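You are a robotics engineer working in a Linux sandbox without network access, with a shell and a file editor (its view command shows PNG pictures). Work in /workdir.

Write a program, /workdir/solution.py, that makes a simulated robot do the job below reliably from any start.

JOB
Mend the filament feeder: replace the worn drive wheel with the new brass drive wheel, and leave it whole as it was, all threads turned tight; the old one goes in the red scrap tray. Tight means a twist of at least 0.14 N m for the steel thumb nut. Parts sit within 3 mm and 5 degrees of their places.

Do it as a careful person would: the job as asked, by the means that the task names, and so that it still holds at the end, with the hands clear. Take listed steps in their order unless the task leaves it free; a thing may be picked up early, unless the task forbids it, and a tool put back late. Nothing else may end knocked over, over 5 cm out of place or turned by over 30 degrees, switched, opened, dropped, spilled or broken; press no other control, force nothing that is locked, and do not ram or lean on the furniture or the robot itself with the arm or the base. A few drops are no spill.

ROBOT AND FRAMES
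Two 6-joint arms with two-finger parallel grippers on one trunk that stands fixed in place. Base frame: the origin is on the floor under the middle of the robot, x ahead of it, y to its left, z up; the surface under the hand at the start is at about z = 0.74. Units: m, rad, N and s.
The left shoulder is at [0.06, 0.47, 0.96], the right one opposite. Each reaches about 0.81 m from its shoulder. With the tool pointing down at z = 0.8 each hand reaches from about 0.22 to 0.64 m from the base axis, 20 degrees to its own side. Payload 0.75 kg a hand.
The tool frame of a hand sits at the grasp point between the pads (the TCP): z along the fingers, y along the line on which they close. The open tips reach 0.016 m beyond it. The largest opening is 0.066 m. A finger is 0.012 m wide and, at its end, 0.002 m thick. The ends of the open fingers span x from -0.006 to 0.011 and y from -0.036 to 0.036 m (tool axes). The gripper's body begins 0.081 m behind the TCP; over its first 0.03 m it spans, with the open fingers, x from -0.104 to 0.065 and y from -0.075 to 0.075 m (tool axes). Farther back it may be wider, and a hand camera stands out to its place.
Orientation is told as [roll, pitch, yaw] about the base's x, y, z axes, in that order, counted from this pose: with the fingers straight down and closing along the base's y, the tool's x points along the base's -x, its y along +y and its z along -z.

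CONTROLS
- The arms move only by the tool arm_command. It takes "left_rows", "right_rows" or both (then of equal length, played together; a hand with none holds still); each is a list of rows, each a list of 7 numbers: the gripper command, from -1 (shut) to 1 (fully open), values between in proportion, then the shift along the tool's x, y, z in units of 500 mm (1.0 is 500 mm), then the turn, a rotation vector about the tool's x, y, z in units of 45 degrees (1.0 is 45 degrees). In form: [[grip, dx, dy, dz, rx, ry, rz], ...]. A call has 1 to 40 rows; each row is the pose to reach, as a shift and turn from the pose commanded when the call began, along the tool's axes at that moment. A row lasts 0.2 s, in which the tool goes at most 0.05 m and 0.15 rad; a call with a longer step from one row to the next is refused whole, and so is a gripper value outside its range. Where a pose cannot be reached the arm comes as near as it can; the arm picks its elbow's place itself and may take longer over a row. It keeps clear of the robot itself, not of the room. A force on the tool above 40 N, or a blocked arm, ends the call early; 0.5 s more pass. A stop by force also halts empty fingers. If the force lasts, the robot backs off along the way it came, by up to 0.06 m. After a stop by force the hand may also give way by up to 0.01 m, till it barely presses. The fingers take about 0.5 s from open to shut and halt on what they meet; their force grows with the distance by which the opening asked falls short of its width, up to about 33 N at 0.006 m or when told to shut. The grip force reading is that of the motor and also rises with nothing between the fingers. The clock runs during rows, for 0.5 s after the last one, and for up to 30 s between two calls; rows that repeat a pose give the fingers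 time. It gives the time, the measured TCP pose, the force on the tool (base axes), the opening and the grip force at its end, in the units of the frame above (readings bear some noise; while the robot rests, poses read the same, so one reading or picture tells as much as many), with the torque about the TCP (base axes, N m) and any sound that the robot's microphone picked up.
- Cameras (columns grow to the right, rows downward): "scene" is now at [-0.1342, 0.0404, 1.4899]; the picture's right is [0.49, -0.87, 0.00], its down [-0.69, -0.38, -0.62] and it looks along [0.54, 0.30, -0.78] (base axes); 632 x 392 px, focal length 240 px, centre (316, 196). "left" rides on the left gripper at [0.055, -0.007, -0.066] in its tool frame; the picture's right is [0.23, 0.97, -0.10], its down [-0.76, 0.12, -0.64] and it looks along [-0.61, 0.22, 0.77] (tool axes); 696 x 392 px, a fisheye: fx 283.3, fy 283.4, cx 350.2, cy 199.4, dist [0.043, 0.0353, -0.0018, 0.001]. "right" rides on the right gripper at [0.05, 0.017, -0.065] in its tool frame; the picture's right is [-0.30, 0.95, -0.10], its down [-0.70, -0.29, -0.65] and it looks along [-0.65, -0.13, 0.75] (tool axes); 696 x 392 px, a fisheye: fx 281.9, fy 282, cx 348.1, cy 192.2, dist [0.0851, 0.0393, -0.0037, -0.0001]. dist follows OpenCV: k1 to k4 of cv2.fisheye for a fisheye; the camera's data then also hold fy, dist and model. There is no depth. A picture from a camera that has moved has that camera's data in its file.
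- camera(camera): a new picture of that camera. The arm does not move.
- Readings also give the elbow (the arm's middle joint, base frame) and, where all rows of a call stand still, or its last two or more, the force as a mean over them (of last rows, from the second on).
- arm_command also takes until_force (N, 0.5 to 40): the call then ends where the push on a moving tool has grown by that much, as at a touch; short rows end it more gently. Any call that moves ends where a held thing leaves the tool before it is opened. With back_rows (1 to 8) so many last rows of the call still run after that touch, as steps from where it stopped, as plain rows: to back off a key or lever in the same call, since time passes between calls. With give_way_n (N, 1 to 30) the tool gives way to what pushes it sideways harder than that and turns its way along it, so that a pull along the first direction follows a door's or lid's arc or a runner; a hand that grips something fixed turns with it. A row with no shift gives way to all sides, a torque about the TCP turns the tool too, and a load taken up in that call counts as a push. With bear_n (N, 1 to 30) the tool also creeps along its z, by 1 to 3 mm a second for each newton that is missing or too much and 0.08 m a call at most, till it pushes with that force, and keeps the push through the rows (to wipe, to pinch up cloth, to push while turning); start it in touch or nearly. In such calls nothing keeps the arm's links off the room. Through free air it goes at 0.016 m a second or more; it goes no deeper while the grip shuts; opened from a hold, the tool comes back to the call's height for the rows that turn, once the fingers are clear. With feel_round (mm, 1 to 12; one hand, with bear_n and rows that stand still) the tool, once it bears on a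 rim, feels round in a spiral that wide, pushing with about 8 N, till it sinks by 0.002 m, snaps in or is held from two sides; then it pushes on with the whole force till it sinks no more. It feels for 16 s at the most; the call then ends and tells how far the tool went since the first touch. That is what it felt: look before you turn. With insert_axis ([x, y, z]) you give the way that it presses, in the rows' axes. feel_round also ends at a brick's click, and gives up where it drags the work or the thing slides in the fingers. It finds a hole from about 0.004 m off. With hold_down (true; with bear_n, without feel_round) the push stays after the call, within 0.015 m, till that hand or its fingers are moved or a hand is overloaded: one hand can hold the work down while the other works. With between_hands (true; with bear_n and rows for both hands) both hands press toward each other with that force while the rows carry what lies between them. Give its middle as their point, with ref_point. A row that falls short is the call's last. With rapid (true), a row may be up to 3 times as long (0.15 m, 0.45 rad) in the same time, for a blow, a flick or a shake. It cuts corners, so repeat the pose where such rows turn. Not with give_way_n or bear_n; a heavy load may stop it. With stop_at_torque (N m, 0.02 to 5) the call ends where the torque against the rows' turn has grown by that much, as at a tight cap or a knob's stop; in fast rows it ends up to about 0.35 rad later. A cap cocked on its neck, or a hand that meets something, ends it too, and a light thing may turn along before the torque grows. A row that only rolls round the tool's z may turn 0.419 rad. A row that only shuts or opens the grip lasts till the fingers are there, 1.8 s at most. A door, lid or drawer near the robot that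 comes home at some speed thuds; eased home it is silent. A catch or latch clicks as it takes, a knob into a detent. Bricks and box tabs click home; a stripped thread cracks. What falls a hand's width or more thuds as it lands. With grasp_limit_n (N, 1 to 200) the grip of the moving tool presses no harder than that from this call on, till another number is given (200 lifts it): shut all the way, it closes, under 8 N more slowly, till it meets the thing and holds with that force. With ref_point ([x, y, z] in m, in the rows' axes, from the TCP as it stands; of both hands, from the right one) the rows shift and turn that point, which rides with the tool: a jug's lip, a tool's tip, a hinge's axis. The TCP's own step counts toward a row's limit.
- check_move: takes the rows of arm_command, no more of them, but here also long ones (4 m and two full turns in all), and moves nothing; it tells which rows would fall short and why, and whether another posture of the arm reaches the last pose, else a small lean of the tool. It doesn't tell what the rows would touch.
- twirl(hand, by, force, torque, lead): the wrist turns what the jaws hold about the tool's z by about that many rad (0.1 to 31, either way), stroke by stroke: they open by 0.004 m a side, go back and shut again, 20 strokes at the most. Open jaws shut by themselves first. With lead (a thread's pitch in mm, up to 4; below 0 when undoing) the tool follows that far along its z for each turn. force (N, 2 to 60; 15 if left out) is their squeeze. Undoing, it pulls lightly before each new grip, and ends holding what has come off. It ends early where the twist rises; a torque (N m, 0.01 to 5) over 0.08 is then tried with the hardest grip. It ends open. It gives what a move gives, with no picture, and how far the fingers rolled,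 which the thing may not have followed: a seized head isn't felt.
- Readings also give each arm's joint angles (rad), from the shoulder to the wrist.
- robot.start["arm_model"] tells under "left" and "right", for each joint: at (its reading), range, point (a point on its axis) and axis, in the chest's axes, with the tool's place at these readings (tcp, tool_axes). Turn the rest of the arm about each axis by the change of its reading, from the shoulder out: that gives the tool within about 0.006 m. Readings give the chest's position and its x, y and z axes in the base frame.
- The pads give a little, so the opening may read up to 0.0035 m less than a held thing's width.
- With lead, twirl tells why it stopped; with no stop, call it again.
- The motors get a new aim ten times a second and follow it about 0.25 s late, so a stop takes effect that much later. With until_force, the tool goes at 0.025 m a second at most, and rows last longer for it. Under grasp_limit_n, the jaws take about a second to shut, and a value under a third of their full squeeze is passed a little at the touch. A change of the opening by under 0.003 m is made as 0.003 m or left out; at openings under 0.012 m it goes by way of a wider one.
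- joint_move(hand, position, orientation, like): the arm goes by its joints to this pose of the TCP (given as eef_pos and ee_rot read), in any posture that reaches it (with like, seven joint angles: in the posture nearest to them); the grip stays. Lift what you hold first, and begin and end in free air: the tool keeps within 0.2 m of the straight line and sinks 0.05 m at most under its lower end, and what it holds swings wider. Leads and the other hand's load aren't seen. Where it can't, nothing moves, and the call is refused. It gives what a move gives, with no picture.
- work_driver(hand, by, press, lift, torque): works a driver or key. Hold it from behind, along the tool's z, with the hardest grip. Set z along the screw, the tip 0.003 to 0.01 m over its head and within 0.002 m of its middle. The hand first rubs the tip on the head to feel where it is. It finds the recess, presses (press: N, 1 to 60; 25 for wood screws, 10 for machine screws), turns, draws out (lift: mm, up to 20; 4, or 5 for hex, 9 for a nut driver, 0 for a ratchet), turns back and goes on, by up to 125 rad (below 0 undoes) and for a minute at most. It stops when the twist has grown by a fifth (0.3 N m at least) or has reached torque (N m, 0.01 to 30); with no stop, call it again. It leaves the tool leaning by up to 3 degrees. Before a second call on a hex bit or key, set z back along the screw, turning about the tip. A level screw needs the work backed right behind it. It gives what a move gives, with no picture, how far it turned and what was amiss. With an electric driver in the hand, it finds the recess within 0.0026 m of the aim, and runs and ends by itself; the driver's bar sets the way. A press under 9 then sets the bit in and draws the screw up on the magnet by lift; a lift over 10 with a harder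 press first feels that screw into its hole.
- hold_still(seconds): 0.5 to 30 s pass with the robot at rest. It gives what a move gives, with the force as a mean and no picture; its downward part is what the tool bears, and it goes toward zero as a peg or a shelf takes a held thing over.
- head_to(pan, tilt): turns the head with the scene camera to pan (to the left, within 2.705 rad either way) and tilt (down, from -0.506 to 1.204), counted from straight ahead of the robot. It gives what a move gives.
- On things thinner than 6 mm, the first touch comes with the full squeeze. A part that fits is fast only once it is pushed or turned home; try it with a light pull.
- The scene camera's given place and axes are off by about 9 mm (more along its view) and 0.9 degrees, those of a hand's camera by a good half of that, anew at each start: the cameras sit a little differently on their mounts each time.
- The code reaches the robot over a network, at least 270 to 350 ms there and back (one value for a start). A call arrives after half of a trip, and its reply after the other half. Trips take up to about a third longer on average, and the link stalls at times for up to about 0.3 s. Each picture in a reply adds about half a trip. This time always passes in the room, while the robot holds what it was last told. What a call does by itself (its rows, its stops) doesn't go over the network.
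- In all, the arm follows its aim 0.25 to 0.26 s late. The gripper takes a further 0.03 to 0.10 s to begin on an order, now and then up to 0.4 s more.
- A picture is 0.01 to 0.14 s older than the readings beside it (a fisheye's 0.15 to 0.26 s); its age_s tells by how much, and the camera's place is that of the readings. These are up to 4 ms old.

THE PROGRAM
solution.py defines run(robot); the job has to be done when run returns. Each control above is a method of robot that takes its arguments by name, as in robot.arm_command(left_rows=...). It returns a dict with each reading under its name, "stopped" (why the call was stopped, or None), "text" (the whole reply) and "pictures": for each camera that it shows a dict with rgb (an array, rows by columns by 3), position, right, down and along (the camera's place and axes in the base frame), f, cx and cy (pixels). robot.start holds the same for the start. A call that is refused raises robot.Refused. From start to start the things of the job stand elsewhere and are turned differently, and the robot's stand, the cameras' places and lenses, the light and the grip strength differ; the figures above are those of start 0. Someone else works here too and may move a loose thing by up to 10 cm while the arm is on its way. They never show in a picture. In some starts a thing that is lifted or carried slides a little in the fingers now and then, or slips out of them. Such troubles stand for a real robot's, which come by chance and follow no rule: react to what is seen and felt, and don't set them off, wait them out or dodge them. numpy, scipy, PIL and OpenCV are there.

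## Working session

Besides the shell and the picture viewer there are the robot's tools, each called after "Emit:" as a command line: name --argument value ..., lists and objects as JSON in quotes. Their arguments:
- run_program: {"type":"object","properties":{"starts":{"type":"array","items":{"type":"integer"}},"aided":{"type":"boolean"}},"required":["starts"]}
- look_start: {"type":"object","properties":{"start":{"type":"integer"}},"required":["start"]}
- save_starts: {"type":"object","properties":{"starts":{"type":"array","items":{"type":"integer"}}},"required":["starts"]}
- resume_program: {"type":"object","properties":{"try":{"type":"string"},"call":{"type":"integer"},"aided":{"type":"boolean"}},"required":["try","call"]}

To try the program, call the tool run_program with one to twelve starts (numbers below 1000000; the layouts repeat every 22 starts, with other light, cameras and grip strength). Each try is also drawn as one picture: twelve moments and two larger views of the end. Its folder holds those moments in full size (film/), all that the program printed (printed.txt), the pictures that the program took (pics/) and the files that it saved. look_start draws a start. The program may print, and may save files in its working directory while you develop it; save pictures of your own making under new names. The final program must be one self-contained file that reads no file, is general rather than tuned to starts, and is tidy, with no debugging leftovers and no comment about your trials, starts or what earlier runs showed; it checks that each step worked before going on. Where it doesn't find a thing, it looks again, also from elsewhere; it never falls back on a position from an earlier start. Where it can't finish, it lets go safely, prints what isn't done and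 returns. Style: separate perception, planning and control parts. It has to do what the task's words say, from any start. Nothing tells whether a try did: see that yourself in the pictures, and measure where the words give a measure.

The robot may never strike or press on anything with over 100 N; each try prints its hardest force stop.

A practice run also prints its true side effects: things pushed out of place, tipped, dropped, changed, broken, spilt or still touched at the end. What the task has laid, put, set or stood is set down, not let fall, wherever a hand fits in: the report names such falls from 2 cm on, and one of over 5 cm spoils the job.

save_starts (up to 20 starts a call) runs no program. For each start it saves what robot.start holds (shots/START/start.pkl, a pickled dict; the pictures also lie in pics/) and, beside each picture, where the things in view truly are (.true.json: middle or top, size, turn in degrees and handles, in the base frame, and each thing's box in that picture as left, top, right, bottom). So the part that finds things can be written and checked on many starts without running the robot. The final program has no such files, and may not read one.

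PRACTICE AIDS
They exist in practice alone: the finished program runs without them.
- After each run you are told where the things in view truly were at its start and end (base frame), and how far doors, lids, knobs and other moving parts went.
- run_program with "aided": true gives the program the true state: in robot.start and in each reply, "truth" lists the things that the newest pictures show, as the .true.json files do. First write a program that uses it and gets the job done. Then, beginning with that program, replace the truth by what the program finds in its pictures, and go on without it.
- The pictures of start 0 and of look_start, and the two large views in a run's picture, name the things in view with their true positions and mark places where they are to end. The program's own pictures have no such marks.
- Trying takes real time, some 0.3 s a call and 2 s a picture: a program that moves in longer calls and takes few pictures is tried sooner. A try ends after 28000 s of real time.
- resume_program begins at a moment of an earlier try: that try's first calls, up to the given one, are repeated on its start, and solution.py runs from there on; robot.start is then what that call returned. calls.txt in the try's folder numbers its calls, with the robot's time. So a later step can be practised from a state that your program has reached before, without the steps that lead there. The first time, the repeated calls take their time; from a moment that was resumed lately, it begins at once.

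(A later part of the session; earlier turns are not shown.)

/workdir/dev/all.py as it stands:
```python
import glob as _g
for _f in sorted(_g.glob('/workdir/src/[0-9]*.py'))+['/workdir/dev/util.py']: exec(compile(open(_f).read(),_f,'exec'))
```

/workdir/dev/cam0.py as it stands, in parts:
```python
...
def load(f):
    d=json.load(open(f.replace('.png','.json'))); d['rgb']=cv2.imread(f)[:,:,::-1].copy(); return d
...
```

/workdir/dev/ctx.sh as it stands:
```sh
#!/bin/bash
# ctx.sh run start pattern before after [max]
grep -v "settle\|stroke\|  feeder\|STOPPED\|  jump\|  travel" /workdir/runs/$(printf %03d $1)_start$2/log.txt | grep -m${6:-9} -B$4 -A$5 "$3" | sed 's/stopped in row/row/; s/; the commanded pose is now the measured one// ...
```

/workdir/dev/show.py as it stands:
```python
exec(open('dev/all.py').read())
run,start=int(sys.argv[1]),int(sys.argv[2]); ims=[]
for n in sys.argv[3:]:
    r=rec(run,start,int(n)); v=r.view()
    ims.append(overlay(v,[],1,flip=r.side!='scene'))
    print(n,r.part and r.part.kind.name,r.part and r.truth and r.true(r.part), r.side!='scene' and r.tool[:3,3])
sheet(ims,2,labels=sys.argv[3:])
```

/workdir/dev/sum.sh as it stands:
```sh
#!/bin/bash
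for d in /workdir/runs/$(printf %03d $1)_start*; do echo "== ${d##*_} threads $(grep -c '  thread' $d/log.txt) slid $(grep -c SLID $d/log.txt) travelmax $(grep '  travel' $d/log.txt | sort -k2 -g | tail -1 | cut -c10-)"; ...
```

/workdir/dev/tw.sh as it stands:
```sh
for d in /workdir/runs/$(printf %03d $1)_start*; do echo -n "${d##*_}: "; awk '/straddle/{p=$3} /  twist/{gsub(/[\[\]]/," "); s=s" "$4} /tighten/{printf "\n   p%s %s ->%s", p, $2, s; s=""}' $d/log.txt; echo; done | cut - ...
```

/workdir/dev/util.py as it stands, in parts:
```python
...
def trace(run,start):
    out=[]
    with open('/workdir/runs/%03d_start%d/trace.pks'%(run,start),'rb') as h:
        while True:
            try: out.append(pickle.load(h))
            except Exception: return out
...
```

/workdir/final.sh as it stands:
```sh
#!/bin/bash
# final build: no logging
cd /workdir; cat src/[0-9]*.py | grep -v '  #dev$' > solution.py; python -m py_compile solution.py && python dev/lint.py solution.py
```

Emit:
run_program --starts '[3300,3301,3302,3303,3304,3305,3306,3307,3308,3309,3310,3311]' --aided true

```text
start 3300: the program ran to its end; ended at 1061 s after 531 calls; force stops 0; side effects: none; picture: runs/043_start3300/film.png
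truly, at the start (base frame, m): brass drive wheel middle [0.405, 0.305, 0.751], turned -143.0 degrees; feeder cover middle [0.479, 0.228, 0.837], turned -83.0 degrees; steel thumb nut middle [0.474, 0.275, 0.848], turned 58.0 degrees; steel thumb nut middle [0.485, 0.18, 0.849], turned 144.0 degrees; red hand wheel middle [0.479, 0.228, 0.849], turned -83.0 degrees; scrap top [0.434, 0.068, 0.744], turned -68.0 degrees; red scrap tray middle [0.434, 0.068, 0.752], turned -68.0 degrees; leaflet middle [0.658, 0.133, 0.871], turned -88.0 degrees
truly, at the end (base frame, m): feeder cover middle [0.479, 0.228, 0.837], turned -83.0 degrees; steel thumb nut middle [0.474, 0.275, 0.848], turned 179.0 degrees; steel thumb nut middle [0.485, 0.18, 0.848], turned -55.0 degrees; red hand wheel middle [0.479, 0.228, 0.849], turned -83.0 degrees; worn drive wheel middle [0.434, 0.07, 0.755], turned -42.0 degrees; scrap top [0.434, 0.068, 0.744], turned -68.0 degrees
The feeder is whole again with the brass drive wheel, and the worn one is in the scrap tray.

start 3301: the program ran to its end; ended at 1561 s after 707 calls; force stops 0; side effects: none; picture: runs/043_start3301/film.png
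truly, at the start (base frame, m): white gear middle [0.502, 0.141, 0.815], turned -88.0 degrees; feeder cover middle [0.502, 0.141, 0.828], turned -88.0 degrees; steel thumb nut middle [0.501, 0.187, 0.839], turned -10.0 degrees; steel thumb nut middle [0.504, 0.094, 0.84], turned -89.0 degrees; red hand wheel middle [0.502, 0.141, 0.84], turned -88.0 degrees; worn drive wheel middle [0.502, 0.141, 0.797], turned -88.0 degrees; scrap top [0.573, -0.032, 0.739], turned 72.0 degrees; red scrap tray middle [0.573, -0.032, 0.747], turned 72.0 degrees
truly, at the end (base frame, m): brass drive wheel middle [0.502, 0.141, 0.797], turned 168.0 degrees; white gear middle [0.503, 0.141, 0.815], turned -73.0 degrees; feeder cover middle [0.502, 0.14, 0.828], turned -88.0 degrees; steel thumb nut middle [0.501, 0.187, 0.839], turned 132.0 degrees; steel thumb nut middle [0.504, 0.094, 0.839], turned 163.0 degrees; red hand wheel middle [0.502, 0.141, 0.84], turned -88.0 degrees; worn drive wheel middle [0.578, -0.032, 0.749], turned -152.0 degrees; scrap top [0.573, -0.032, 0.739], turned 72.0 degrees
The feeder is whole again with the brass drive wheel, and the worn one is in the scrap tray.

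start 3302: the program ran to its end; ended at 1329 s after 596 calls; force stops 0; side effects: none; picture: runs/043_start3302/film.png
truly, at the start (base frame, m): brass drive wheel middle [0.32, -0.109, 0.752], turned 174.0 degrees; white gear middle [0.491, 0.149, 0.823], turned -86.0 degrees; feeder cover middle [0.491, 0.149, 0.836], turned -86.0 degrees; steel thumb nut middle [0.488, 0.195, 0.846], turned -86.0 degrees; steel thumb nut middle [0.494, 0.102, 0.847], turned 133.0 degrees; red hand wheel middle [0.491, 0.149, 0.847], turned -86.0 degrees; worn drive wheel middle [0.491, 0.149, 0.804], turned -86.0 degrees; scrap top [0.39, -0.012, 0.745], turned -102.0 degrees; red scrap tray middle [0.39, -0.012, 0.754], turned -102.0 degrees
truly, at the end (base frame, m): feeder cover middle [0.491, 0.149, 0.836], turned -86.0 degrees; steel thumb nut middle [0.488, 0.195, 0.846], turned 12.0 degrees; red hand wheel middle [0.491, 0.149, 0.847], turned -86.0 degrees; worn drive wheel middle [0.392, -0.012, 0.756], turned -57.0 degrees; scrap top [0.39, -0.012, 0.745], turned -102.0 degrees; red scrap tray middle [0.39, -0.012, 0.754], turned -102.0 degrees
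The feeder is whole again with the brass drive wheel, and the worn one is in the scrap tray.

start 3303: the program ran to its end; ended at 1580 s after 726 calls; force stops 0; side effects: none; picture: runs/043_start3303/film.png
truly, at the start (base frame, m): brass drive wheel middle [0.562, -0.002, 0.751], turned -23.0 degrees; feeder cover middle [0.509, 0.107, 0.832], turned -95.0 degrees; steel thumb nut middle [0.513, 0.152, 0.843], turned -95.0 degrees; steel thumb nut middle [0.506, 0.061, 0.843], turned 171.0 degrees; red hand wheel middle [0.509, 0.107, 0.844], turned -95.0 degrees; scrap top [0.37, -0.046, 0.744], turned 14.0 degrees; red scrap tray middle [0.37, -0.046, 0.752], turned 14.0 degrees
truly, at the end (base frame, m): brass drive wheel middle [0.51, 0.106, 0.802], turned -44.0 degrees; white gear middle [0.51, 0.107, 0.82], turned -95.0 degrees; feeder cover middle [0.509, 0.107, 0.832], turned -95.0 degrees; steel thumb nut middle [0.513, 0.152, 0.843], turned 115.0 degrees; steel thumb nut middle [0.506, 0.061, 0.843], turned -140.0 degrees; red hand wheel middle [0.509, 0.107, 0.844], turned -95.0 degrees; worn drive wheel middle [0.373, -0.047, 0.754], turned -60.0 degrees; scrap top [0.37, -0.046, 0.744], turned 14.0 degrees; red scrap tray middle [0.37, -0.046, 0.752], turned 14.0 degrees
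The feeder is whole again with the brass drive wheel, and the worn one is in the scrap tray.

start 3304: the program ran to its end; ended at 1130 s after 545 calls; force stops 0; side effects: none; picture: runs/043_start3304/film.png
truly, at the start (base frame, m): brass drive wheel middle [0.349, 0.005, 0.744], turned -87.0 degrees; white gear middle [0.489, 0.171, 0.816], turned -86.0 degrees; feeder cover middle [0.489, 0.171, 0.829], turned -86.0 degrees; steel thumb nut middle [0.486, 0.218, 0.84], turned -86.0 degrees; steel thumb nut middle [0.492, 0.123, 0.84], turned 60.0 degrees; red hand wheel middle [0.489, 0.171, 0.841], turned -86.0 degrees; worn drive wheel middle [0.489, 0.171, 0.797], turned -86.0 degrees; scrap top [0.49, -0.04, 0.737], turned -101.0 degrees; red scrap tray middle [0.49, -0.04, 0.746], turned -101.0 degrees; leaflet middle [0.674, 0.253, 0.862], turned -82.0 degrees
truly, at the end (base frame, m): feeder cover middle [0.489, 0.171, 0.829], turned -86.0 degrees; steel thumb nut middle [0.486, 0.218, 0.84], turned -145.0 degrees; steel thumb nut middle [0.492, 0.123, 0.84], turned -18.0 degrees; red hand wheel middle [0.489, 0.171, 0.841], turned -86.0 degrees; worn drive wheel middle [0.493, -0.038, 0.748], turned -86.0 degrees; scrap top [0.49, -0.04, 0.737], turned -101.0 degrees; leaflet middle [0.674, 0.253, 0.862], turned -82.0 degrees
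The feeder is whole again with the brass drive wheel, and the worn one is in the scrap tray.

start 3305: the program ran to its end; ended at 1479 s after 684 calls; force stops 0; side effects: none; picture: runs/043_start3305/film.png
truly, at the start (base frame, m): brass drive wheel middle [0.609, 0.045, 0.754], turned 58.0 degrees; feeder cover middle [0.569, 0.221, 0.839], turned -84.0 degrees; steel thumb nut middle [0.565, 0.268, 0.85], turned 52.0 degrees; steel thumb nut middle [0.574, 0.173, 0.851], turned -35.0 degrees; red hand wheel middle [0.569, 0.221, 0.851], turned -84.0 degrees; scrap top [0.426, 0.185, 0.747], turned -51.0 degrees; red scrap tray middle [0.426, 0.185, 0.755], turned -51.0 degrees
truly, at the end (base frame, m): feeder cover middle [0.57, 0.221, 0.839], turned -84.0 degrees; steel thumb nut middle [0.565, 0.268, 0.85], turned -170.0 degrees; steel thumb nut middle [0.574, 0.173, 0.85], turned -57.0 degrees; red hand wheel middle [0.569, 0.221, 0.851], turned -85.0 degrees; worn drive wheel middle [0.423, 0.183, 0.758], turned 10.0 degrees; scrap top [0.426, 0.185, 0.747], turned -51.0 degrees; red scrap tray middle [0.426, 0.185, 0.755], turned -51.0 degrees
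The feeder is whole again with the brass drive wheel, and the worn one is in the scrap tray.

start 3306: the program ran to its end; ended at 1443 s after 649 calls; force stops 0; side effects: none; picture: runs/043_start3306/film.png
truly, at the start (base frame, m): brass drive wheel middle [0.435, 0.005, 0.743], turned -95.0 degrees; white gear middle [0.496, 0.095, 0.811], turned -85.0 degrees; feeder cover middle [0.496, 0.095, 0.823], turned -85.0 degrees; steel thumb nut middle [0.492, 0.139, 0.834], turned 127.0 degrees; steel thumb nut middle [0.501, 0.05, 0.833], turned -85.0 degrees; red hand wheel middle [0.496, 0.095, 0.834], turned -85.0 degrees; worn drive wheel middle [0.496, 0.095, 0.793], turned -85.0 degrees; scrap top [0.409, -0.256, 0.736], turned 69.0 degrees; red scrap tray middle [0.409, -0.256, 0.745], turned 69.0 degrees
truly, at the end (base frame, m): feeder cover middle [0.496, 0.095, 0.823], turned -85.0 degrees; steel thumb nut middle [0.492, 0.139, 0.833], turned -83.0 degrees; steel thumb nut middle [0.501, 0.05, 0.833], turned -146.0 degrees; red hand wheel middle [0.496, 0.095, 0.834], turned -84.0 degrees; worn drive wheel middle [0.41, -0.258, 0.747], turned -111.0 degrees; scrap top [0.409, -0.256, 0.736], turned 69.0 degrees; red scrap tray middle [0.409, -0.256, 0.745], turned 69.0 degrees
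The feeder is whole again with the brass drive wheel, and the worn one is in the scrap tray.

start 3307: the program ran to its end; ended at 1650 s after 736 calls; force stops 0; side effects: none; picture: runs/043_start3307/film.png
truly, at the start (base frame, m): brass drive wheel middle [0.541, -0.205, 0.76], turned 65.0 degrees; white gear middle [0.486, 0.078, 0.829], turned -83.0 degrees; feeder cover middle [0.486, 0.078, 0.841], turned -83.0 degrees; steel thumb nut middle [0.481, 0.123, 0.853], turned 47.0 degrees; steel thumb nut middle [0.492, 0.033, 0.853], turned 83.0 degrees; red hand wheel middle [0.486, 0.078, 0.853], turned -83.0 degrees; worn drive wheel middle [0.486, 0.078, 0.811], turned -83.0 degrees; scrap top [0.381, -0.047, 0.754], turned 46.0 degrees; red scrap tray middle [0.381, -0.047, 0.762], turned 46.0 degrees; leaflet middle [0.65, 0.085, 0.881], turned -83.0 degrees
truly, at the end (base frame, m): feeder cover middle [0.486, 0.078, 0.841], turned -83.0 degrees; steel thumb nut middle [0.481, 0.123, 0.852], turned -135.0 degrees; red hand wheel middle [0.486, 0.078, 0.853], turned -83.0 degrees; worn drive wheel middle [0.384, -0.047, 0.764], turned -75.0 degrees; scrap top [0.381, -0.047, 0.754], turned 46.0 degrees; red scrap tray middle [0.381, -0.047, 0.762], turned 46.0 degrees
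The feeder is whole again with the brass drive wheel, and the worn one is in the scrap tray.

start 3308: the program ran to its end; ended at 1058 s after 498 calls; force stops 0; side effects: none; picture: runs/043_start3308/film.png
truly, at the start (base frame, m): brass drive wheel middle [0.341, 0.086, 0.756], turned 87.0 degrees; feeder cover middle [0.508, 0.199, 0.839], turned -85.0 degrees; steel thumb nut middle [0.504, 0.245, 0.849], turned -85.0 degrees; steel thumb nut middle [0.511, 0.153, 0.85], turned 79.0 degrees; red hand wheel middle [0.508, 0.199, 0.85], turned -85.0 degrees; scrap top [0.428, 0.047, 0.749], turned 63.0 degrees; red scrap tray middle [0.428, 0.047, 0.757], turned 63.0 degrees; leaflet middle [0.673, 0.185, 0.871], turned -77.0 degrees
truly, at the end (base frame, m): feeder cover middle [0.508, 0.198, 0.839], turned -86.0 degrees; steel thumb nut middle [0.504, 0.245, 0.849], turned -163.0 degrees; steel thumb nut middle [0.511, 0.153, 0.849], turned -110.0 degrees; red hand wheel middle [0.508, 0.199, 0.85], turned -86.0 degrees; worn drive wheel middle [0.428, 0.049, 0.76], turned -41.0 degrees; scrap top [0.428, 0.047, 0.749], turned 63.0 degrees
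The feeder is whole again with the brass drive wheel, and the worn one is in the scrap tray.

start 3309: the program ran to its end; ended at 1691 s after 840 calls; force stops 0; side effects: none; picture: runs/043_start3309/film.png
truly, at the start (base frame, m): brass drive wheel middle [0.43, 0.181, 0.744], turned -87.0 degrees; feeder cover middle [0.516, 0.094, 0.825], turned -89.0 degrees; steel thumb nut middle [0.515, 0.139, 0.835], turned -89.0 degrees; steel thumb nut middle [0.517, 0.049, 0.836], turned 89.0 degrees; red hand wheel middle [0.516, 0.094, 0.836], turned -89.0 degrees; scrap top [0.477, -0.215, 0.738], turned 51.0 degrees; red scrap tray middle [0.477, -0.215, 0.746], turned 51.0 degrees; leaflet middle [0.716, 0.051, 0.861], turned -100.0 degrees
truly, at the end (base frame, m): feeder cover middle [0.516, 0.094, 0.825], turned -89.0 degrees; steel thumb nut middle [0.515, 0.139, 0.835], turned -116.0 degrees; steel thumb nut middle [0.517, 0.049, 0.835], turned -77.0 degrees; red hand wheel middle [0.516, 0.094, 0.836], turned -89.0 degrees; worn drive wheel middle [0.48, -0.216, 0.748], turned -84.0 degrees; scrap top [0.477, -0.214, 0.738], turned 51.0 degrees; red scrap tray middle [0.477, -0.214, 0.746], turned 51.0 degrees
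The feeder is whole again with the brass drive wheel, and the worn one is in the scrap tray.

start 3310: the program ran to its end; ended at 1524 s after 701 calls; force stops 0; side effects: none; picture: runs/043_start3310/film.png
truly, at the start (base frame, m): brass drive wheel middle [0.44, -0.035, 0.755], turned -167.0 degrees; feeder cover middle [0.512, 0.121, 0.837], turned -86.0 degrees; steel thumb nut middle [0.509, 0.166, 0.847], turned -86.0 degrees; steel thumb nut middle [0.515, 0.075, 0.847], turned 54.0 degrees; red hand wheel middle [0.512, 0.121, 0.848], turned -86.0 degrees; worn drive wheel middle [0.512, 0.121, 0.806], turned -86.0 degrees; scrap top [0.526, -0.087, 0.748], turned 84.0 degrees; red scrap tray middle [0.526, -0.087, 0.756], turned 84.0 degrees
truly, at the end (base frame, m): brass drive wheel middle [0.512, 0.121, 0.806], turned -158.0 degrees; white gear middle [0.512, 0.121, 0.824], turned -85.0 degrees; feeder cover middle [0.512, 0.121, 0.837], turned -86.0 degrees; steel thumb nut middle [0.509, 0.166, 0.847], turned -128.0 degrees; steel thumb nut middle [0.515, 0.075, 0.847], turned -84.0 degrees; red hand wheel middle [0.512, 0.121, 0.848], turned -86.0 degrees; worn drive wheel middle [0.525, -0.086, 0.758], turned -111.0 degrees; scrap top [0.526, -0.087, 0.748], turned 84.0 degrees; red scrap tray middle [0.526, -0.087, 0.756], turned 84.0 degrees
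The feeder is whole again with the brass drive wheel, and the worn one is in the scrap tray.

start 3311: the program ran to its end; ended at 1478 s after 663 calls; force stops 0; side effects: none; picture: runs/043_start3311/film.png
truly, at the start (base frame, m): brass drive wheel middle [0.373, -0.005, 0.745], turned 67.0 degrees; feeder cover middle [0.524, 0.136, 0.831], turned -90.0 degrees; steel thumb nut middle [0.524, 0.183, 0.842], turned -90.0 degrees; steel thumb nut middle [0.523, 0.088, 0.842], turned 2.0 degrees; red hand wheel middle [0.524, 0.136, 0.843], turned -90.0 degrees; scrap top [0.442, -0.11, 0.738], turned -152.0 degrees; red scrap tray middle [0.442, -0.11, 0.747], turned -152.0 degrees
truly, at the end (base frame, m): brass drive wheel middle [0.523, 0.135, 0.799], turned 52.0 degrees; feeder cover middle [0.523, 0.135, 0.831], turned -91.0 degrees; steel thumb nut middle [0.524, 0.183, 0.842], turned -110.0 degrees; steel thumb nut middle [0.523, 0.088, 0.842], turned -78.0 degrees; red hand wheel middle [0.524, 0.136, 0.843], turned -90.0 degrees; worn drive wheel middle [0.443, -0.109, 0.749], turned -91.0 degrees; scrap top [0.442, -0.11, 0.738], turned -152.0 degrees; red scrap tray middle [0.442, -0.11, 0.747], turned -152.0 degrees
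The feeder is whole again with the brass drive wheel, and the worn one is in the scrap tray.
```

```bash
cd /workdir && ./final.sh; cp solution.py final_v4.py; dev/sum.sh 43; python dev/thr.py 43 | cut -c1-220; dev/tw.sh 43
```

```text
unused __len__ 436
2261 lines
== start3300 threads 7 slid 0 travelmax 3.0
== start3301 threads 6 slid 1 travelmax 6.3
    install['brassdrive  the fingers did not get down beside the brass drive wheel call 278 
== start3302 threads 7 slid 0 travelmax 3.9
== start3303 threads 6 slid 0 travelmax 9.1
== start3304 threads 7 slid 2 travelmax 3.7
== start3305 threads 7 slid 0 travelmax 4.6
== start3306 threads 7 slid 0 travelmax 4.4
    lay_aside['cover']call  row 14 the held thing left the tool call 221 
== start3307 threads 6 slid 0 travelmax 6.6
== start3308 threads 6 slid 0 travelmax 4.2
== start3309 threads 7 slid 0 travelmax 6.4
== start3310 threads 7 slid 0 travelmax 4.9
== start3311 threads 8 slid 0 travelmax 4.5
72 Counter({1: 64, 2: 7, 3: 1})
043_start3300 'white gear' lean 0.00 [0.7, -9.07] ev 2.05/2.05 None [ 0.02 -0.07 -0.  ] None
043_start3301 'brass drive wheel' lean 0.30 [-8.53] ev 1.78/1.85 ['-0.5', '1.6', '2.', '-72.3', '-0.1', '-4.1'] [ 0.23  0.22 -0.24] None
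043_start3302 'white gear' lean 0.00 [1.13, -6.71] ev 2.02/2.02 None [ 1.01 -0.76  0.03] None
043_start3304 'white gear' lean 0.00 [-7.98] ev 1.73/1.84 ['0.2', '0.', '3.1', '-0.4', '42.3', '1.2'] [ 0.48  0.39 -0.11] None
043_start3304 'thumb nut' lean 0.00 [0.15, -3.66] ev 1.70/1.70 None [-0.55 -0.65  5.41] None
043_start3304 'thumb nut' lean 0.00 [-4.05] ev 1.59/1.64 ['-0.', '-0.1', '3.3', '1.6', '11.5', '0.4'] [-0.75 -0.37  5.02] None
043_start3305 'thumb nut' lean 0.00 [0.01, -4.22] ev 1.90/1.90 None [-0.44 -0.42  4.75] None
043_start3306 'thumb nut' lean 0.22 [0.02, -3.64] ev 1.74/1.74 None [0.5  0.3  4.34] None
043_start3309 'thumb nut' lean 0.30 [-0.16, -3.3] ev 1.82/1.82 None [0.07 0.46 5.26] None
043_start3310 'brass drive wheel' lean 0.10 [2.05, -7.7] ev 2.16/2.16 None [-0.05  1.21  0.82] None
043_start3311 'brass drive wheel' lean 0.10 [2.46, 2.45, -9.28] ev 2.03/2.03 None [0.7  0.84 1.  ] None
'red hand wheel' 12 [1.71  1.721 1.775 1.86 ]
'white gear' 10 [1.84  1.921 2.08  2.16 ]
'cover' 12 [2.3  2.3  2.31 2.33]
'thumb nut' 20 [1.64   1.7065 1.805  1.97  ]
'brass drive wheel' 10 [1.85   1.8905 2.08   2.18  ]
[0.8 0.9 0.9 0.9 1.  1.  1.1 1.1 1.2 1.3 1.4 2.2]
start3300: 
   p0.00 0.26 -> 0.25 0.25 0.2 0.3 0.3 0.3 0.29 0.3 0.31 0.25 0.25
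   p0.00 0.22 -> 0.18 0.17 0.13 0.12 0.17 0.2 0.28 0.25 0.25 0.26 0.28
   p0.00 0.26 -> 0.14 0.01 0.17 0.2 0.21 0.25 0.26 0.27 0.31 0.3 0.32
start3301: 
   p0.00 0.31 -> 0.21 0.16 0.15 0.14 0.19 0.17 0.28 0.31 0.31 0.32 0.39
   p0.15 0.20 -> 0.18 0.19 0.27 0.22 0.21 0.24 0.2 0.19 0.19 0.17 0.14
   p0.15 0.20 -> 0.23 0.25 0.21 0.19 0.17 0.08
   p0.15 0.29 -> 0.2 0.26 0.28 0.26 0.25 0.32 0.24 0.32 0.29 0.32 0.35
start3302: 
   p0.00 0.29 -> 0.16 0.15 0.2 0.22 0.26 0.26 0.33 0.32 0.29 0.35 0.33
   p0.15 0.22 -> 0.21 0.21 0.23 0.26 0.28 0.22 0.24 0.22 0.21 0.17
   p0.15 0.22 -> 0.25 0.25 0.28 0.2 0.17 0.18 0.15
start3303: 
   p0.00 0.27 -> 0.3 0.34 0.27 0.29 0.25 0.23 0.23 0.22
   p0.22 0.22 -> 0.24 0.22 0.28 0.21 0.22 0.26 0.22 0.3 0.24 0.21 0.13
   p0.22 0.29 -> 0.33 0.34
start3304: 
   p0.00 0.24 -> 0.28 0.27 0.3 0.26 0.2 0.26 0.21 0.19 0.1
   p0.00 0.29 -> 0.16 0.19 0.21 0.26 0.3 0.3 0.37
start3305: 
   p0.00 0.30 -> 0.35 0.36
   p0.22 0.20 -> 0.28 0.21 0.21 0.14
   p0.22 0.27 -> 0.2 0.16 0.15 0.16 0.15 0.17 0.28 0.25 0.26 0.31 0.32
start3306: 
   p0.00 0.10 -> 0.14 0.16 0.12 0.11 0.1 0.02
   p0.00 0.29 -> 0.12 0.15 0.19 0.26 0.34 0.33
   p0.30 0.23 -> 0.19 0.21 0.21 0.17 0.26 0.3 0.21 0.24 0.29 0.24 0.24
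start3307: 
   p0.00 0.25 -> 0.19 0.22 0.15 0.24 0.27 0.28 0.28 0.32 0.28 0.29 0.2
   p0.38 0.14 -> 0.22 0.16 0.18 0.16 0.18 0.12 0.13 0.16 0.13 0.07
   p0.38 0.17 -> 0.13 0.16 0.21 0.18 0.19 0.23 0.21 0.21 0.17 0.17 0.19
   p0.38 0.28 -> 0.16 0.2 0.28 0.21 0.25 0.31 0.35
start3308: 
   p0.00 0.21 -> 0.15 0.15 0.16 0.11 0.13 0.15 0.19 0.18 0.27 0.25 0.27
   p0.00 0.25 -> 0.17 0.16 0.13 0.09 0.1 0.17 0.22 0.25 0.31 0.26 0.34
   p0.00 0.11 -> 0.17 0.15 -0.02
   p0.00 0.32 -> 0.16 0.23 0.24 0.31 0.32 0.42
start3309: 
   p0.00 0.22 -> 0.13 0.02 0.11 0.16 0.13 0.21 0.22 0.25 0.26 0.25 0.29
   p0.00 0.23 -> 0.11 0.1 0.14 0.14 0.21 0.23 0.26 0.25 0.25 0.29 0.27
   p0.38 0.21 -> 0.24 0.27 0.22 0.2 0.2 0.2 0.17 0.19 0.17 0.16 0.1
   p0.38 0.21 -> 0.27 0.2 0.25 0.17 0.18 0.18 0.13
   p0.38 0.21 -> 0.06 0.08 0.1 0.1 0.26 0.22 0.23 0.22 0.23 0.19 0.19
start3310: 
   p0.00 0.29 -> 0.25 0.29 0.38
   p0.30 0.22 -> 0.18 0.11 0.27 0.26 0.2 0.26 0.15
   p0.30 0.26 -> 0.17 0.27 0.23 0.31 0.31 0.27 0.25 0.24 0.26 0.24 0.21
start3311: 
   p0.00 0.29 -> 0.19 0.16 0.17 0.21 0.25 0.26 0.25 0.32 0.35
   p0.22 0.28 -> 0.21 0.21 0.34 0.32
```

```bash
cd /workdir && dev/ctx.sh 43 3301 "did not get down" 22 32 1; grep -n "^PAD\|PAD =\|^PAD," src/*.py; grep -n "PITCHES =" src/*.py
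```

```text
 look 33 right call 252 t 586 
 view [(np.float64(0.96), 156), (np.float64(0.96), 156)]
 site right k 0.964 [ 502.6 143.1 735. -153.1] b [ 8. -1. -4. -62. 15. 6.] M [ 5.9 -3.6 8.7 2.2 1.4 0.9] res [ 0. -0.1 -0.6 -0. 0.6 0.1] sup 0.96
 look 34 right call 254 t 590 
 view [(np.float64(0.94), 171), (np.float64(0.94), 171)]
 site right k 0.964 [ 502.6 143.1 735. -153.1] b [ 15. -8. 4. -60. 16. 13.] M [ 5.9 -3.8 8.8 0.2 1.4 0.8] res [ 0.2 0.4 0.4 -0.2 0.1 0.3] sup 0.94
 look 35 right call 257 t 598 true [298. -73. 745.] tilt 0
 cand *[296. -75. 734.] t0 s1.00/83 e1.99 | [296. -75. 734.] t0 s1.00/84 e1.87 | [295. -83. 745.] t99 s0.56/51 e1.24
 closing worn drive wheel [-0.57 0.5 0.74] lean 0.50 roll -1.59 slack 226
 gripped worn drive wheel gap 12.2 [-0.56 0.58 0.8 ]
 look 36 right call 264 t 613 true [584. -31. 799.] tilt 1
 hold [ -0.3 -0.4 0.6 2. -14.9 -1.3] [2. 1.78 1.83 1.85 1.77 1.39] 
 tray 0.80 [-6. 2. 0. 0. 0. 0.]
 down [ 2.23 -0.62 1.15] [-0.4 -1.7 4.7]
 look 37 right call 270 t 625 true [579. -30. 749.] tilt 0
 cand *[577. -32. 740.] t0 s0.99/80 e2.08 | [578. -32. 739.] t0 s0.99/79 e1.96 | [570. -36. 749.] t99 s0.63/54 e1.32
 tray 0.88 [0. 0. 0. 0. 0. 0.]
STEP install ['brass drive wheel'] call 270
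 fetch loose tilt 0.00 lean 0.00
 look 38 left call 273 t 637 true [583. 143. 745.] tilt 0
 cand *[581. 145. 735.] t0 s0.99/77 e2.11 | [582. 145. 735.] t0 s0.99/77 e2.00 | [579. 145. 757.] t180 s0.56/44 e1.38
 closing brass drive wheel [ 0.91 -0.69 3.13] lean 0.30 roll -0.70 slack 25
MISHAP the fingers did not get down beside the brass drive wheel call 278 
STEP install ['brass drive wheel'] call 282
 fetch loose tilt 0.00 lean 0.00
 look 39 left call 285 t 660 true [583. 143. 745.] tilt 0
 cand *[582. 144. 735.] t0 s0.99/75 e2.10 | [582. 144. 735.] t0 s0.96/73 e1.96 | [580. 144. 757.] t180 s0.60/46 e1.37
 closing brass drive wheel [-0.29 0.5 -0.29] lean 0.30 roll -0.70 slack 24
 gripped brass drive wheel gap 13.5 [ 0.54 -0.18 0.13]
 look 40 left call 291 t 677 true [502. 144. 858.] tilt 4
 hold [ -0.5 1.6 2. -72.3 -0.1 -4.1] [1.78 1.58 1.64 1.62 1.85 1.38] SLID
 thread (-1, 0) [ 0.07 0.39 -8.53] [-1.9 0.7 0.6] lean 0.07 slack 35
 seated [ 0.23 0.22 -0.24] [ 0.9 -0.6 5.7]
 look 41 left call 303 t 702 true [503. 143. 797.] tilt 0
 on seat brass drive wheel [0.02 0.03 1.29] sup 0.84 n 38 e 1.41 lean 0.00 roll 0.84
STEP install ['white gear'] call 303
 fetch loose tilt 0.00 lean 0.00
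 look 42 left call 306 t 709 true [412. 283. 742.] tilt 0
 cand *[412. 282. 735.] t0 s0.83/91 e2.01 | [412. 282. 735.] t0 s0.80/87 e1.85 | [411. 283. 752.] t146 s0.35/32 e1.17
 closing white gear [ 0.8 -0.1 0.64] lean 0.00 roll -0.28 slack 196
 gripped white gear gap 31.7 [ 1.88 -0.21 0.72]
 look 43 left call 314 t 727 true [503. 143. 860.] tilt 0
 hold [-0.1 -0.1 -0.3 2.3 3. 0.7] [2.06 1.64 1.71 1.88 1.86 1.46] 
 thread (-1, 0) [-0.24 -0.11 -9.44] [-1.5 0.9 0.9] lean 0.01 slack 43
 seated [-0.11 -0.02 0.35] [ 2.9 -1.7 12.1]
 look 44 left call 327 t 751 true [504. 143. 815.] tilt 0
 on seat white gear [ 0.46 0.26 -0.05] sup 0.89 n 68 e 1.65 lean 0.00 roll 0.58
STEP install ['cover'] call 327
 fetch loose tilt 0.00 lean 0.00
 look 45 left call 330 t 758 true [364. 23. 739.] tilt 0
 cand *[364. 23. 735.] t0 s1.00/157 e2.24 | [364. 23. 735.] t0 s1.00/157 e2.12
 closing cover [-0.22 0.18 -0.46] lean 0.00 roll 0.01 slack 56
 gripped cover gap 47.5 [-0.05 0.3 -0.46]
 look 46 left call 337 t 773 true [502. 141. 856.] tilt 0
 hold [ 0.4 0. -0.3 2.6 0.6 -0.9] [2.3 1.38 2.11 2.11 2.11 2.12] 
src/50_bench.py:170:PAD, TIP = np.array([1.5, 0.0, FINGERTIP - 4]), np.array([3.0, 0.0, FINGERTIP])
src/50_bench.py:171:PITCHES = (0.0, 0.05, -0.05, 0.1, -0.1, 0.15, -0.15, 0.22, -0.22, 0.3, -0.3, 0.4, -0.4, 0.5, -0.5, 0.6, -0.6, 0.7, -0.7)
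```

```bash
cd /workdir && python dev/show.py 43 3301 38 39 40 && ls runs/043_start3301 runs/043_start3301/film && sed -n '/STEP install ..brass/,/STEP install ..white/p' runs/043_start3301/log.txt | cut -c1-160 | head -40; sed -n 272,292p runs/043_start3301/calls.txt | cut -c1-200; cat dev/lib.py
```

```text
38 brass drive wheel [(array([582.64, 143.47, 744.93]), 0)] [583.11 149.19 797.55]
39 brass drive wheel [(array([582.64, 143.47, 744.93]), 0)] [582.36 148.71 798.41]
40 brass drive wheel [(array([501.64, 144.11, 857.93]), 4)] [500.95 143.09 880.44]
runs/043_start3301:
calls.txt
film
film.png
log.txt
pics
printed.txt
solution.py
trace.pks
v000.pk
v001.pk
v002.pk
v003.pk
v004.pk
v005.pk
v006.pk
v007.pk
v008.pk
v009.pk
v010.pk
v011.pk
v012.pk
v013.pk
v014.pk
v015.pk
v016.pk
v017.pk
v018.pk
v019.pk
v020.pk
v021.pk
v022.pk
v023.pk
v024.pk
v025.pk
v026.pk
v027.pk
v028.pk
v029.pk
v030.pk
v031.pk
v032.pk
v033.pk
v034.pk
v035.pk
v036.pk
v037.pk
v038.pk
v039.pk
v040.pk
v041.pk
v042.pk
v043.pk
v044.pk
v045.pk
v046.pk
v047.pk
v048.pk
v049.pk
v050.pk
v051.pk
v052.pk
v053.pk
v054.pk
v055.pk
v056.pk
v057.pk
v058.pk
v059.pk
v060.pk
v061.pk

runs/043_start3301/film:
00_0s.png
01_49s.png
02_95s.png
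03_147s.png
04_237s.png
05_371s.png
06_568s.png
07_741s.png
08_913s.png
09_1068s.png
10_1323s.png
11_1561s.png
STEP install ['brass drive wheel'] call 270
  fetch loose tilt 0.00 lean 0.00
  travel 2.3
  travel 1.0
  look 38 left call 273 t 637  true [583. 143. 745.] tilt 0
    cand *[581. 145. 735.] t0 s0.99/77 e2.11 | [582. 145. 735.] t0 s0.99/77 e2.00 | [579. 145. 757.] t180 s0.56/44 e1.38
  settle 0 True [-1.1 -0.3  0. ] [-0.  2. -1.]
  settle 4 False [-0.9  0.7 -3.1] [-3. -1.  3.]
  closing brass drive wheel [ 0.91 -0.69  3.13] lean 0.30 roll -0.70 slack 25
MISHAP the fingers did not get down beside the brass drive wheel call 278 
STEP install ['brass drive wheel'] call 282
  fetch loose tilt 0.00 lean 0.00
  travel 0.9
  look 39 left call 285 t 660  true [583. 143. 745.] tilt 0
    cand *[582. 144. 735.] t0 s0.99/75 e2.10 | [582. 144. 735.] t0 s0.96/73 e1.96 | [580. 144. 757.] t180 s0.60/46 e1.37
  settle 0 True [ 0.3 -0.6  0. ] [-3. -2.  1.]
  settle 1 True [ 0.3 -0.5  0.3] [-3. -1. -0.]
  closing brass drive wheel [-0.29  0.5  -0.29] lean 0.30 roll -0.70 slack 24
  gripped brass drive wheel gap 13.5 [ 0.54 -0.18  0.13]
  travel 4.7
  look 40 left call 291 t 677  true [502. 144. 858.] tilt 4
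  hold [ -0.5   1.6   2.  -72.3  -0.1  -4.1] [1.78 1.58 1.64 1.62 1.85 1.38] SLID
  feeder [-0.37  0.05 -0.33  1.01 -1.9   1.13] sup 1.00 n 167
  settle 5 True [-0.4 -0.2 -1.1] [ 0.  5. -5.]
  thread (-1, 0) [ 0.07  0.39 -8.53] [-1.9  0.7  0.6] lean 0.07 slack 35
  seated [ 0.23  0.22 -0.24] [ 0.9 -0.6  5.7]
  travel 2.3
  look 41 left call 303 t 702  true [503. 143. 797.] tilt 0
  feeder [ 0.05 -0.52 -0.66  2.71  0.42  0.57] sup 0.98 n 170
  on seat brass drive wheel [0.02 0.03 1.29] sup 0.84 n 38 e 1.41 lean 0.00 roll 0.84
STEP install ['white gear'] call 303
272 637.2 s arm_command
273 637.5 s camera
274 640.7 s arm_command
275 642.5 s arm_command
276 644.2 s arm_command
277 645.9 s arm_command
278 647.6 s arm_command
279 648.7 s arm_command
280 650.2 s arm_command
281 652.6 s arm_command
282 655.6 s arm_command
283 658.3 s arm_command
284 660.4 s arm_command
285 660.8 s camera
286 664.0 s arm_command
287 665.9 s arm_command
288 667.4 s arm_command
289 669.6 s arm_command
290 676.8 s arm_command
291 677.2 s camera
292 679.6 s arm_command

import pickle
_LOG=open('log.txt','w')
np.set_printoptions(suppress=True,linewidth=200,precision=2)
def log(*a):
    print(*a,file=_LOG); _LOG.flush()
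def readings(r): return {k:v for k,v in r.items() if k not in('pictures','text','arm_model')}
CALLS=[0]; _N=[0]; _T={}
class Counted:
    def __init__(s,robot):
        s._r=robot; _note(robot.start)
    def __getattr__(s,n):
        a=getattr(s._r,n)
        if n in('start','Refused'): return a
        def f(**kw):
            r=a(**kw); CALLS[0]+=1; return r
        return f
def _note(r):
    for t in r.get('truth') or []:
        if t['name']=='feeder cover' and 'W' not in _T:
            k=t['size'][0]/.118; _T['W']=pose_of(1000*np.array(t['centre'])-[0,0,97*k],rotation([0,0,np.radians(t['yaw'])])); log('TRUE feeder',_T['W'][:3,3],t['yaw'],'k %.3f'%k)
_TF=open('trace.pks','wb')
def traced(arm,aims):
    r=arm._reply; h=arm.hand
    pickle.dump(dict(hand=h,call=CALLS[0],aims=np.array(aims),joints=arm.joints,raw=r[h+'_joint angles'],pos=r[h+'_eef_pos'],rot=r[h+'_ee_rot'],force=arm.force,torque=arm.torque,gap=arm.gap,t=r['time'],stopped=arm.stopped,known=arm.aim_known,sag=arm.sag.copy(),play=arm.play.copy(),tag=_T.get('tag')),_TF); _TF.flush()
def took(arm,reply):
    arm._reply=reply
    _T['t']=reply.get('time',0)
    if reply.get('stopped'): log('  STOPPED',reply['stopped'],'call',CALLS[0])
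    for l in reply.get('text','').splitlines():
        if l.startswith('heard') or 'out of reach' in l: log('  TEXT',l[:200],'call',CALLS[0])
def looked(who,reply,without):
    _note(reply)
    side=getattr(who,'side','scene'); b=who.bench
    d=dict(reply['pictures'][side]); d['rgb']=cv2.imencode('.png',np.asarray(d['rgb']))[1].tobytes()
    rec=dict(shot=d,side=side,truth=reply.get('truth'),call=CALLS[0],without=b.parts.index(without) if without in b.parts else None,
        parts=[(p.place,p.pose,p.rise) for p in b.parts],site=b.site and (b.site.pose,b.site.scale),tray=b.tray and (b.tray.pose,b.tray.size),
        leaflet=b.leaflet and (b.leaflet[0][0].corners,b.leaflet[1]),W=_T.get('W'))
    if side!='scene': rec.update(tool=who.arm.pose,mount=who.mount.pose,gap=who.arm.gap,joints=who.arm.joints,held=b.parts.index(who.held) if who.held else None,hold=who.hold)
    else: rec.update(head=who.head_error)
    pickle.dump(rec,open('v%03d.pk'%_N[0],'wb'))
    s=''
    if without in b.parts and 'W' in _T and b.site:
        for t in reply.get('truth') or []:
            if without.kind.name.split()[0] in t['name'] and without.kind.name.split()[-1] in t['name']:
                s+=' true %s tilt %s'%(transform(b.site.pose,transform(inverse(_T['W']),1000*np.array(t['centre']))).round(),t['tilt'])
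    log('  look',_N[0],side,'call',CALLS[0],'t %.0f'%_T.get('t',0),s); _N[0]+=1
_C=[]
def cand(kind,guess=None,fit=None,col=None,exp=None):
    if fit is not None: _C.append((col,'%s%s t%.0f s%.2f/%d e%.2f'%('*'*exp,fit.placed[:3,3].round(),np.degrees(tilt_of(guess)),fit.support,fit.count,col))); return
    log('    cand',' | '.join(c[1] for c in sorted(_C,reverse=True)[:3])); _C.clear()
def guarded(f):
    def g(robot):
        import traceback
        try: f(Counted(robot))
        except BaseException as e:
            log(traceback.format_exc()); print('EXC',repr(e)[:200])
            if not isinstance(e,Exception): raise
    return g
run=guarded(run)
```

View /tmp/m.png

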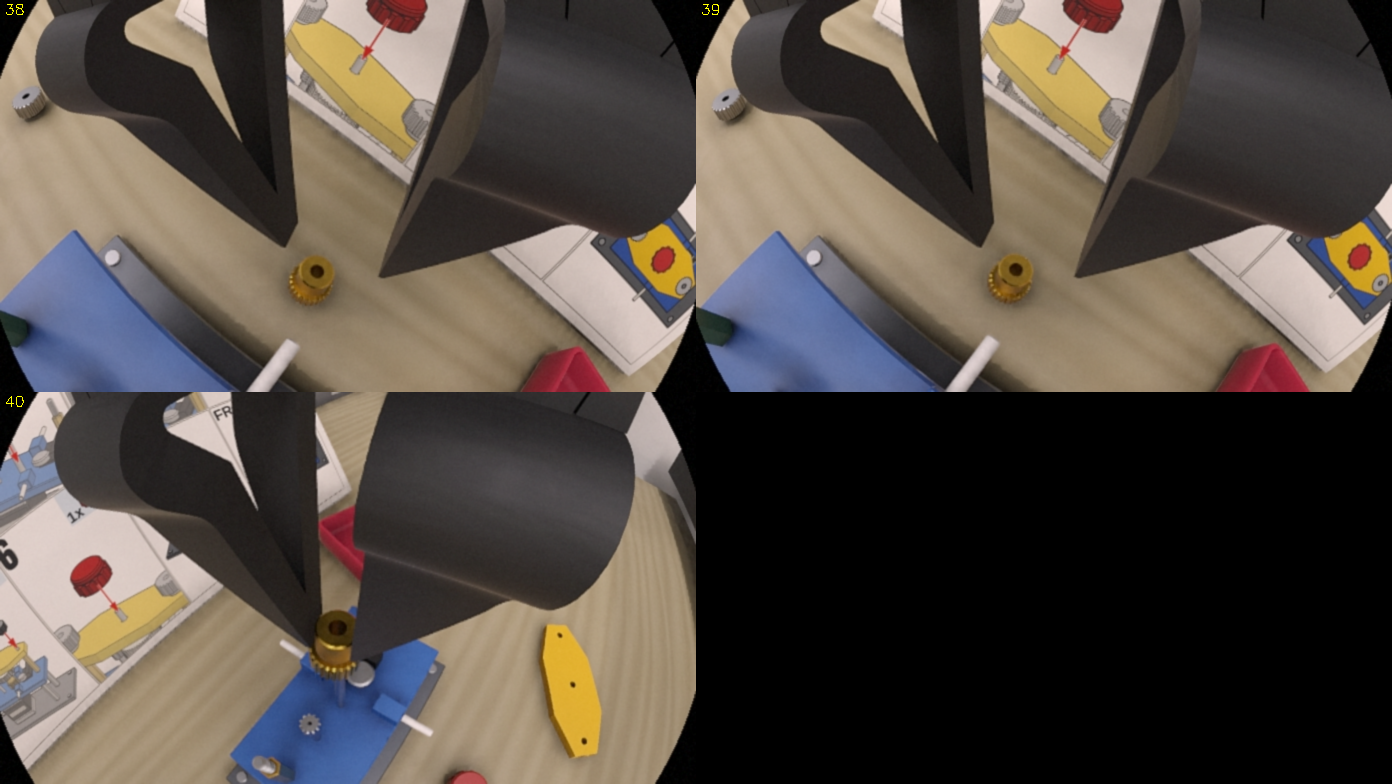

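```bash
cd /workdir && cat > dev/tr.py <<'E'
import pickle,sys,numpy as np
np.set_printoptions(suppress=True,precision=2,linewidth=200)
f=open('/workdir/runs/%03d_start%s/trace.pks'%(int(sys.argv[1]),sys.argv[2]),'rb')
while True:
    try: r=pickle.load(f)
    except EOFError: break
    if int(sys.argv[3])<=r['call']<=int(sys.argv[4]): print(r['call'],len(r['aims']),'aim',r['aims'][-1][:3,3].round(1),'pos',(1000*np.array(r['pos'])).round(1),'F',r['force'],'T',r['torque'],'gap %.1f'%r['gap'])
E
python dev/tr.py 43 3301 272 292; echo; python dev/tr.py 42 2003 258 266; echo; grep -n "closing brass" -B6 runs/035_start441/log.txt | cut -c1-100 | grep look; python - <<'E'
import pickle,cv2,numpy as np
ims=[]
for run,n,c in (('043_start3301',39,(315,275)),('043_start3301',40,(335,250)),('042_start2003',38,None),('042_start2003',39,None)):
    r=pickle.load(open(f'/workdir/runs/{run}/v{n:03d}.pk','rb'))
    im=cv2.imdecode(np.frombuffer(r['shot']['rgb'],np.uint8),1)[:,:,::-1]
    if c is None:
        hsv=cv2.cvtColor(np.ascontiguousarray(im),cv2.COLOR_BGR2HSV); m=(hsv[...,1]>190)&(abs(hsv[...,0].astype(int)-20)<8); m[:150]=0; m[:,:200]=0; m[:,480:]=0
        ys,xs=np.nonzero(m); c=(int(np.median(xs)),int(np.median(ys)))
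    im=cv2.copyMakeBorder(np.ascontiguousarray(im),60,60,60,60,0)
    ims.append(cv2.resize(im[c[1]:c[1]+120,c[0]:c[0]+120],None,fx=3.5,fy=3.5,interpolation=cv2.INTER_CUBIC))
cv2.imwrite('/tmp/m.png',np.hstack(ims))
E
```

```text
272 21 aim [590.6 143.8 819.3] pos [584.4 147.9 798.6] F [ 6.3 -2.   0. ] T [0.04 0.02 0.01] gap 29.4
274 9 aim [591.  143.7 787.6] pos [584.5 147.3 769.6] F [-6.4  2.8  0.1] T [-0.04 -0.02  0.01] gap 29.4
275 4 aim [590.9 143.7 787.1] pos [585.2 147.4 769.5] F [-7.9  3.7  1. ] T [-0.06 -0.04  0.01] gap 29.4
276 4 aim [590.6 143.8 786.8] pos [582.6 148.1 764.4] F [ 2.1 -2.1 -0.9] T [ 0.01 -0.06  0.06] gap 29.4
277 4 aim [590.8 143.7 787.3] pos [584.1 147.2 770. ] F [ 0.4  0.1 -1. ] T [ 0.    0.11 -0.02] gap 29.4
278 4 aim [590.7 143.6 786.8] pos [584.5 146.9 770.1] F [-1.1 -0.5 -0.2] T [-0.04 -0.04  0.01] gap 29.4
279 1 aim [591.4 143.2 789.4] pos [584.2 147.1 771.4] F [-5.9  1.8 -0.4] T [-0.04 -0.03 -0.04] gap 29.4
280 2 aim [591.4 143.2 789.4] pos [585.1 146.4 771.5] F [-1.6  0.7 -0.1] T [-0.06 -0.05 -0.02] gap 41.3
281 7 aim [591.4 142.8 812.7] pos [586.8 145.5 799.9] F [-8.2  4.5  0.9] T [ 0.01 -0.07 -0.07] gap 41.3
282 10 aim [589.9 143.8 859.9] pos [585.3 146.6 841.4] F [-6.   3.1 -0.2] T [ 0.02 -0.05  0.02] gap 41.3
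283 2 aim [589.9 143.8 859.9] pos [585.  146.7 843.6] F [-7.9  3.7 -1.7] T [-0.03 -0.03  0.  ] gap 29.4
284 6 aim [589.2 144.3 817.3] pos [583.6 147.6 799.6] F [-6.1  4.4  0.7] T [-0.08 -0.02  0.01] gap 29.4
286 9 aim [590.9 143.2 785.4] pos [586.5 145.9 772.7] F [-9.6  4.7  1.6] T [-0.03 -0.05 -0.04] gap 29.4
287 5 aim [590.9 143.5 784.8] pos [583.9 147.4 766.6] F [-5.1  2.3  0.1] T [-0.04  0.03 -0.05] gap 29.4
288 2 aim [590.9 143.5 784.8] pos [584.7 146.9 767.1] F [ 1.5 -0.4  2.9] T [0.12 0.12 0.04] gap 13.5
289 7 aim [590.7 143.2 807.3] pos [585.  147.1 786.5] F [ 3.7 -2.3 -1.4] T [-0.05 -0.01  0.01] gap 12.5
290 29 aim [506.6 138.4 899.5] pos [501.2 142.9 881. ] F [ 0.7 -0.6 -0.8] T [0.07 0.03 0.  ] gap 12.5
292 5 aim [506.1 139.6 895.2] pos [502.1 143.4 879.5] F [-3.3  2.4 -1.4] T [ 0.05  0.   -0.04] gap 12.5

258 22 aim [ 294.4 -395.   932.3] pos [ 291.6 -395.5  929.8] F [-0.4 -0.4  0. ] T [ 0.04 -0.07 -0.01] gap 29.3
259 21 aim [590.7 145.7 818.1] pos [583.7 147.6 800. ] F [ 1.4 -0.5 -0.1] T [-0.01  0.    0.03] gap 29.3
261 9 aim [591.5 145.4 786.5] pos [583.8 148.1 769.7] F [-6.9  4.1  0.3] T [-0.07 -0.05  0.02] gap 29.3
262 4 aim [591.1 145.  786. ] pos [584.1 147.9 768.7] F [-2.6  1.1 -0.9] T [ 0.01 -0.06  0.04] gap 29.3
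263 2 aim [591.1 145.  786. ] pos [583.9 147.9 769.5] F [-6.5  3.2  1.5] T [-0.03 -0.08  0.  ] gap 12.5
264 7 aim [590.2 145.6 809.2] pos [583.  148.2 786.4] F [ 2.4 -1.8 -1.6] T [ 0.03 -0.02  0.06] gap 12.5
265 32 aim [506.5 143.9 902.1] pos [503.7 145.  884.1] F [ 6.1 -4.  -0.1] T [0.07 0.06 0.04] gap 12.5

248-  look 39 left call 270 t 636  true [583. 144. 746.] tilt 0
```

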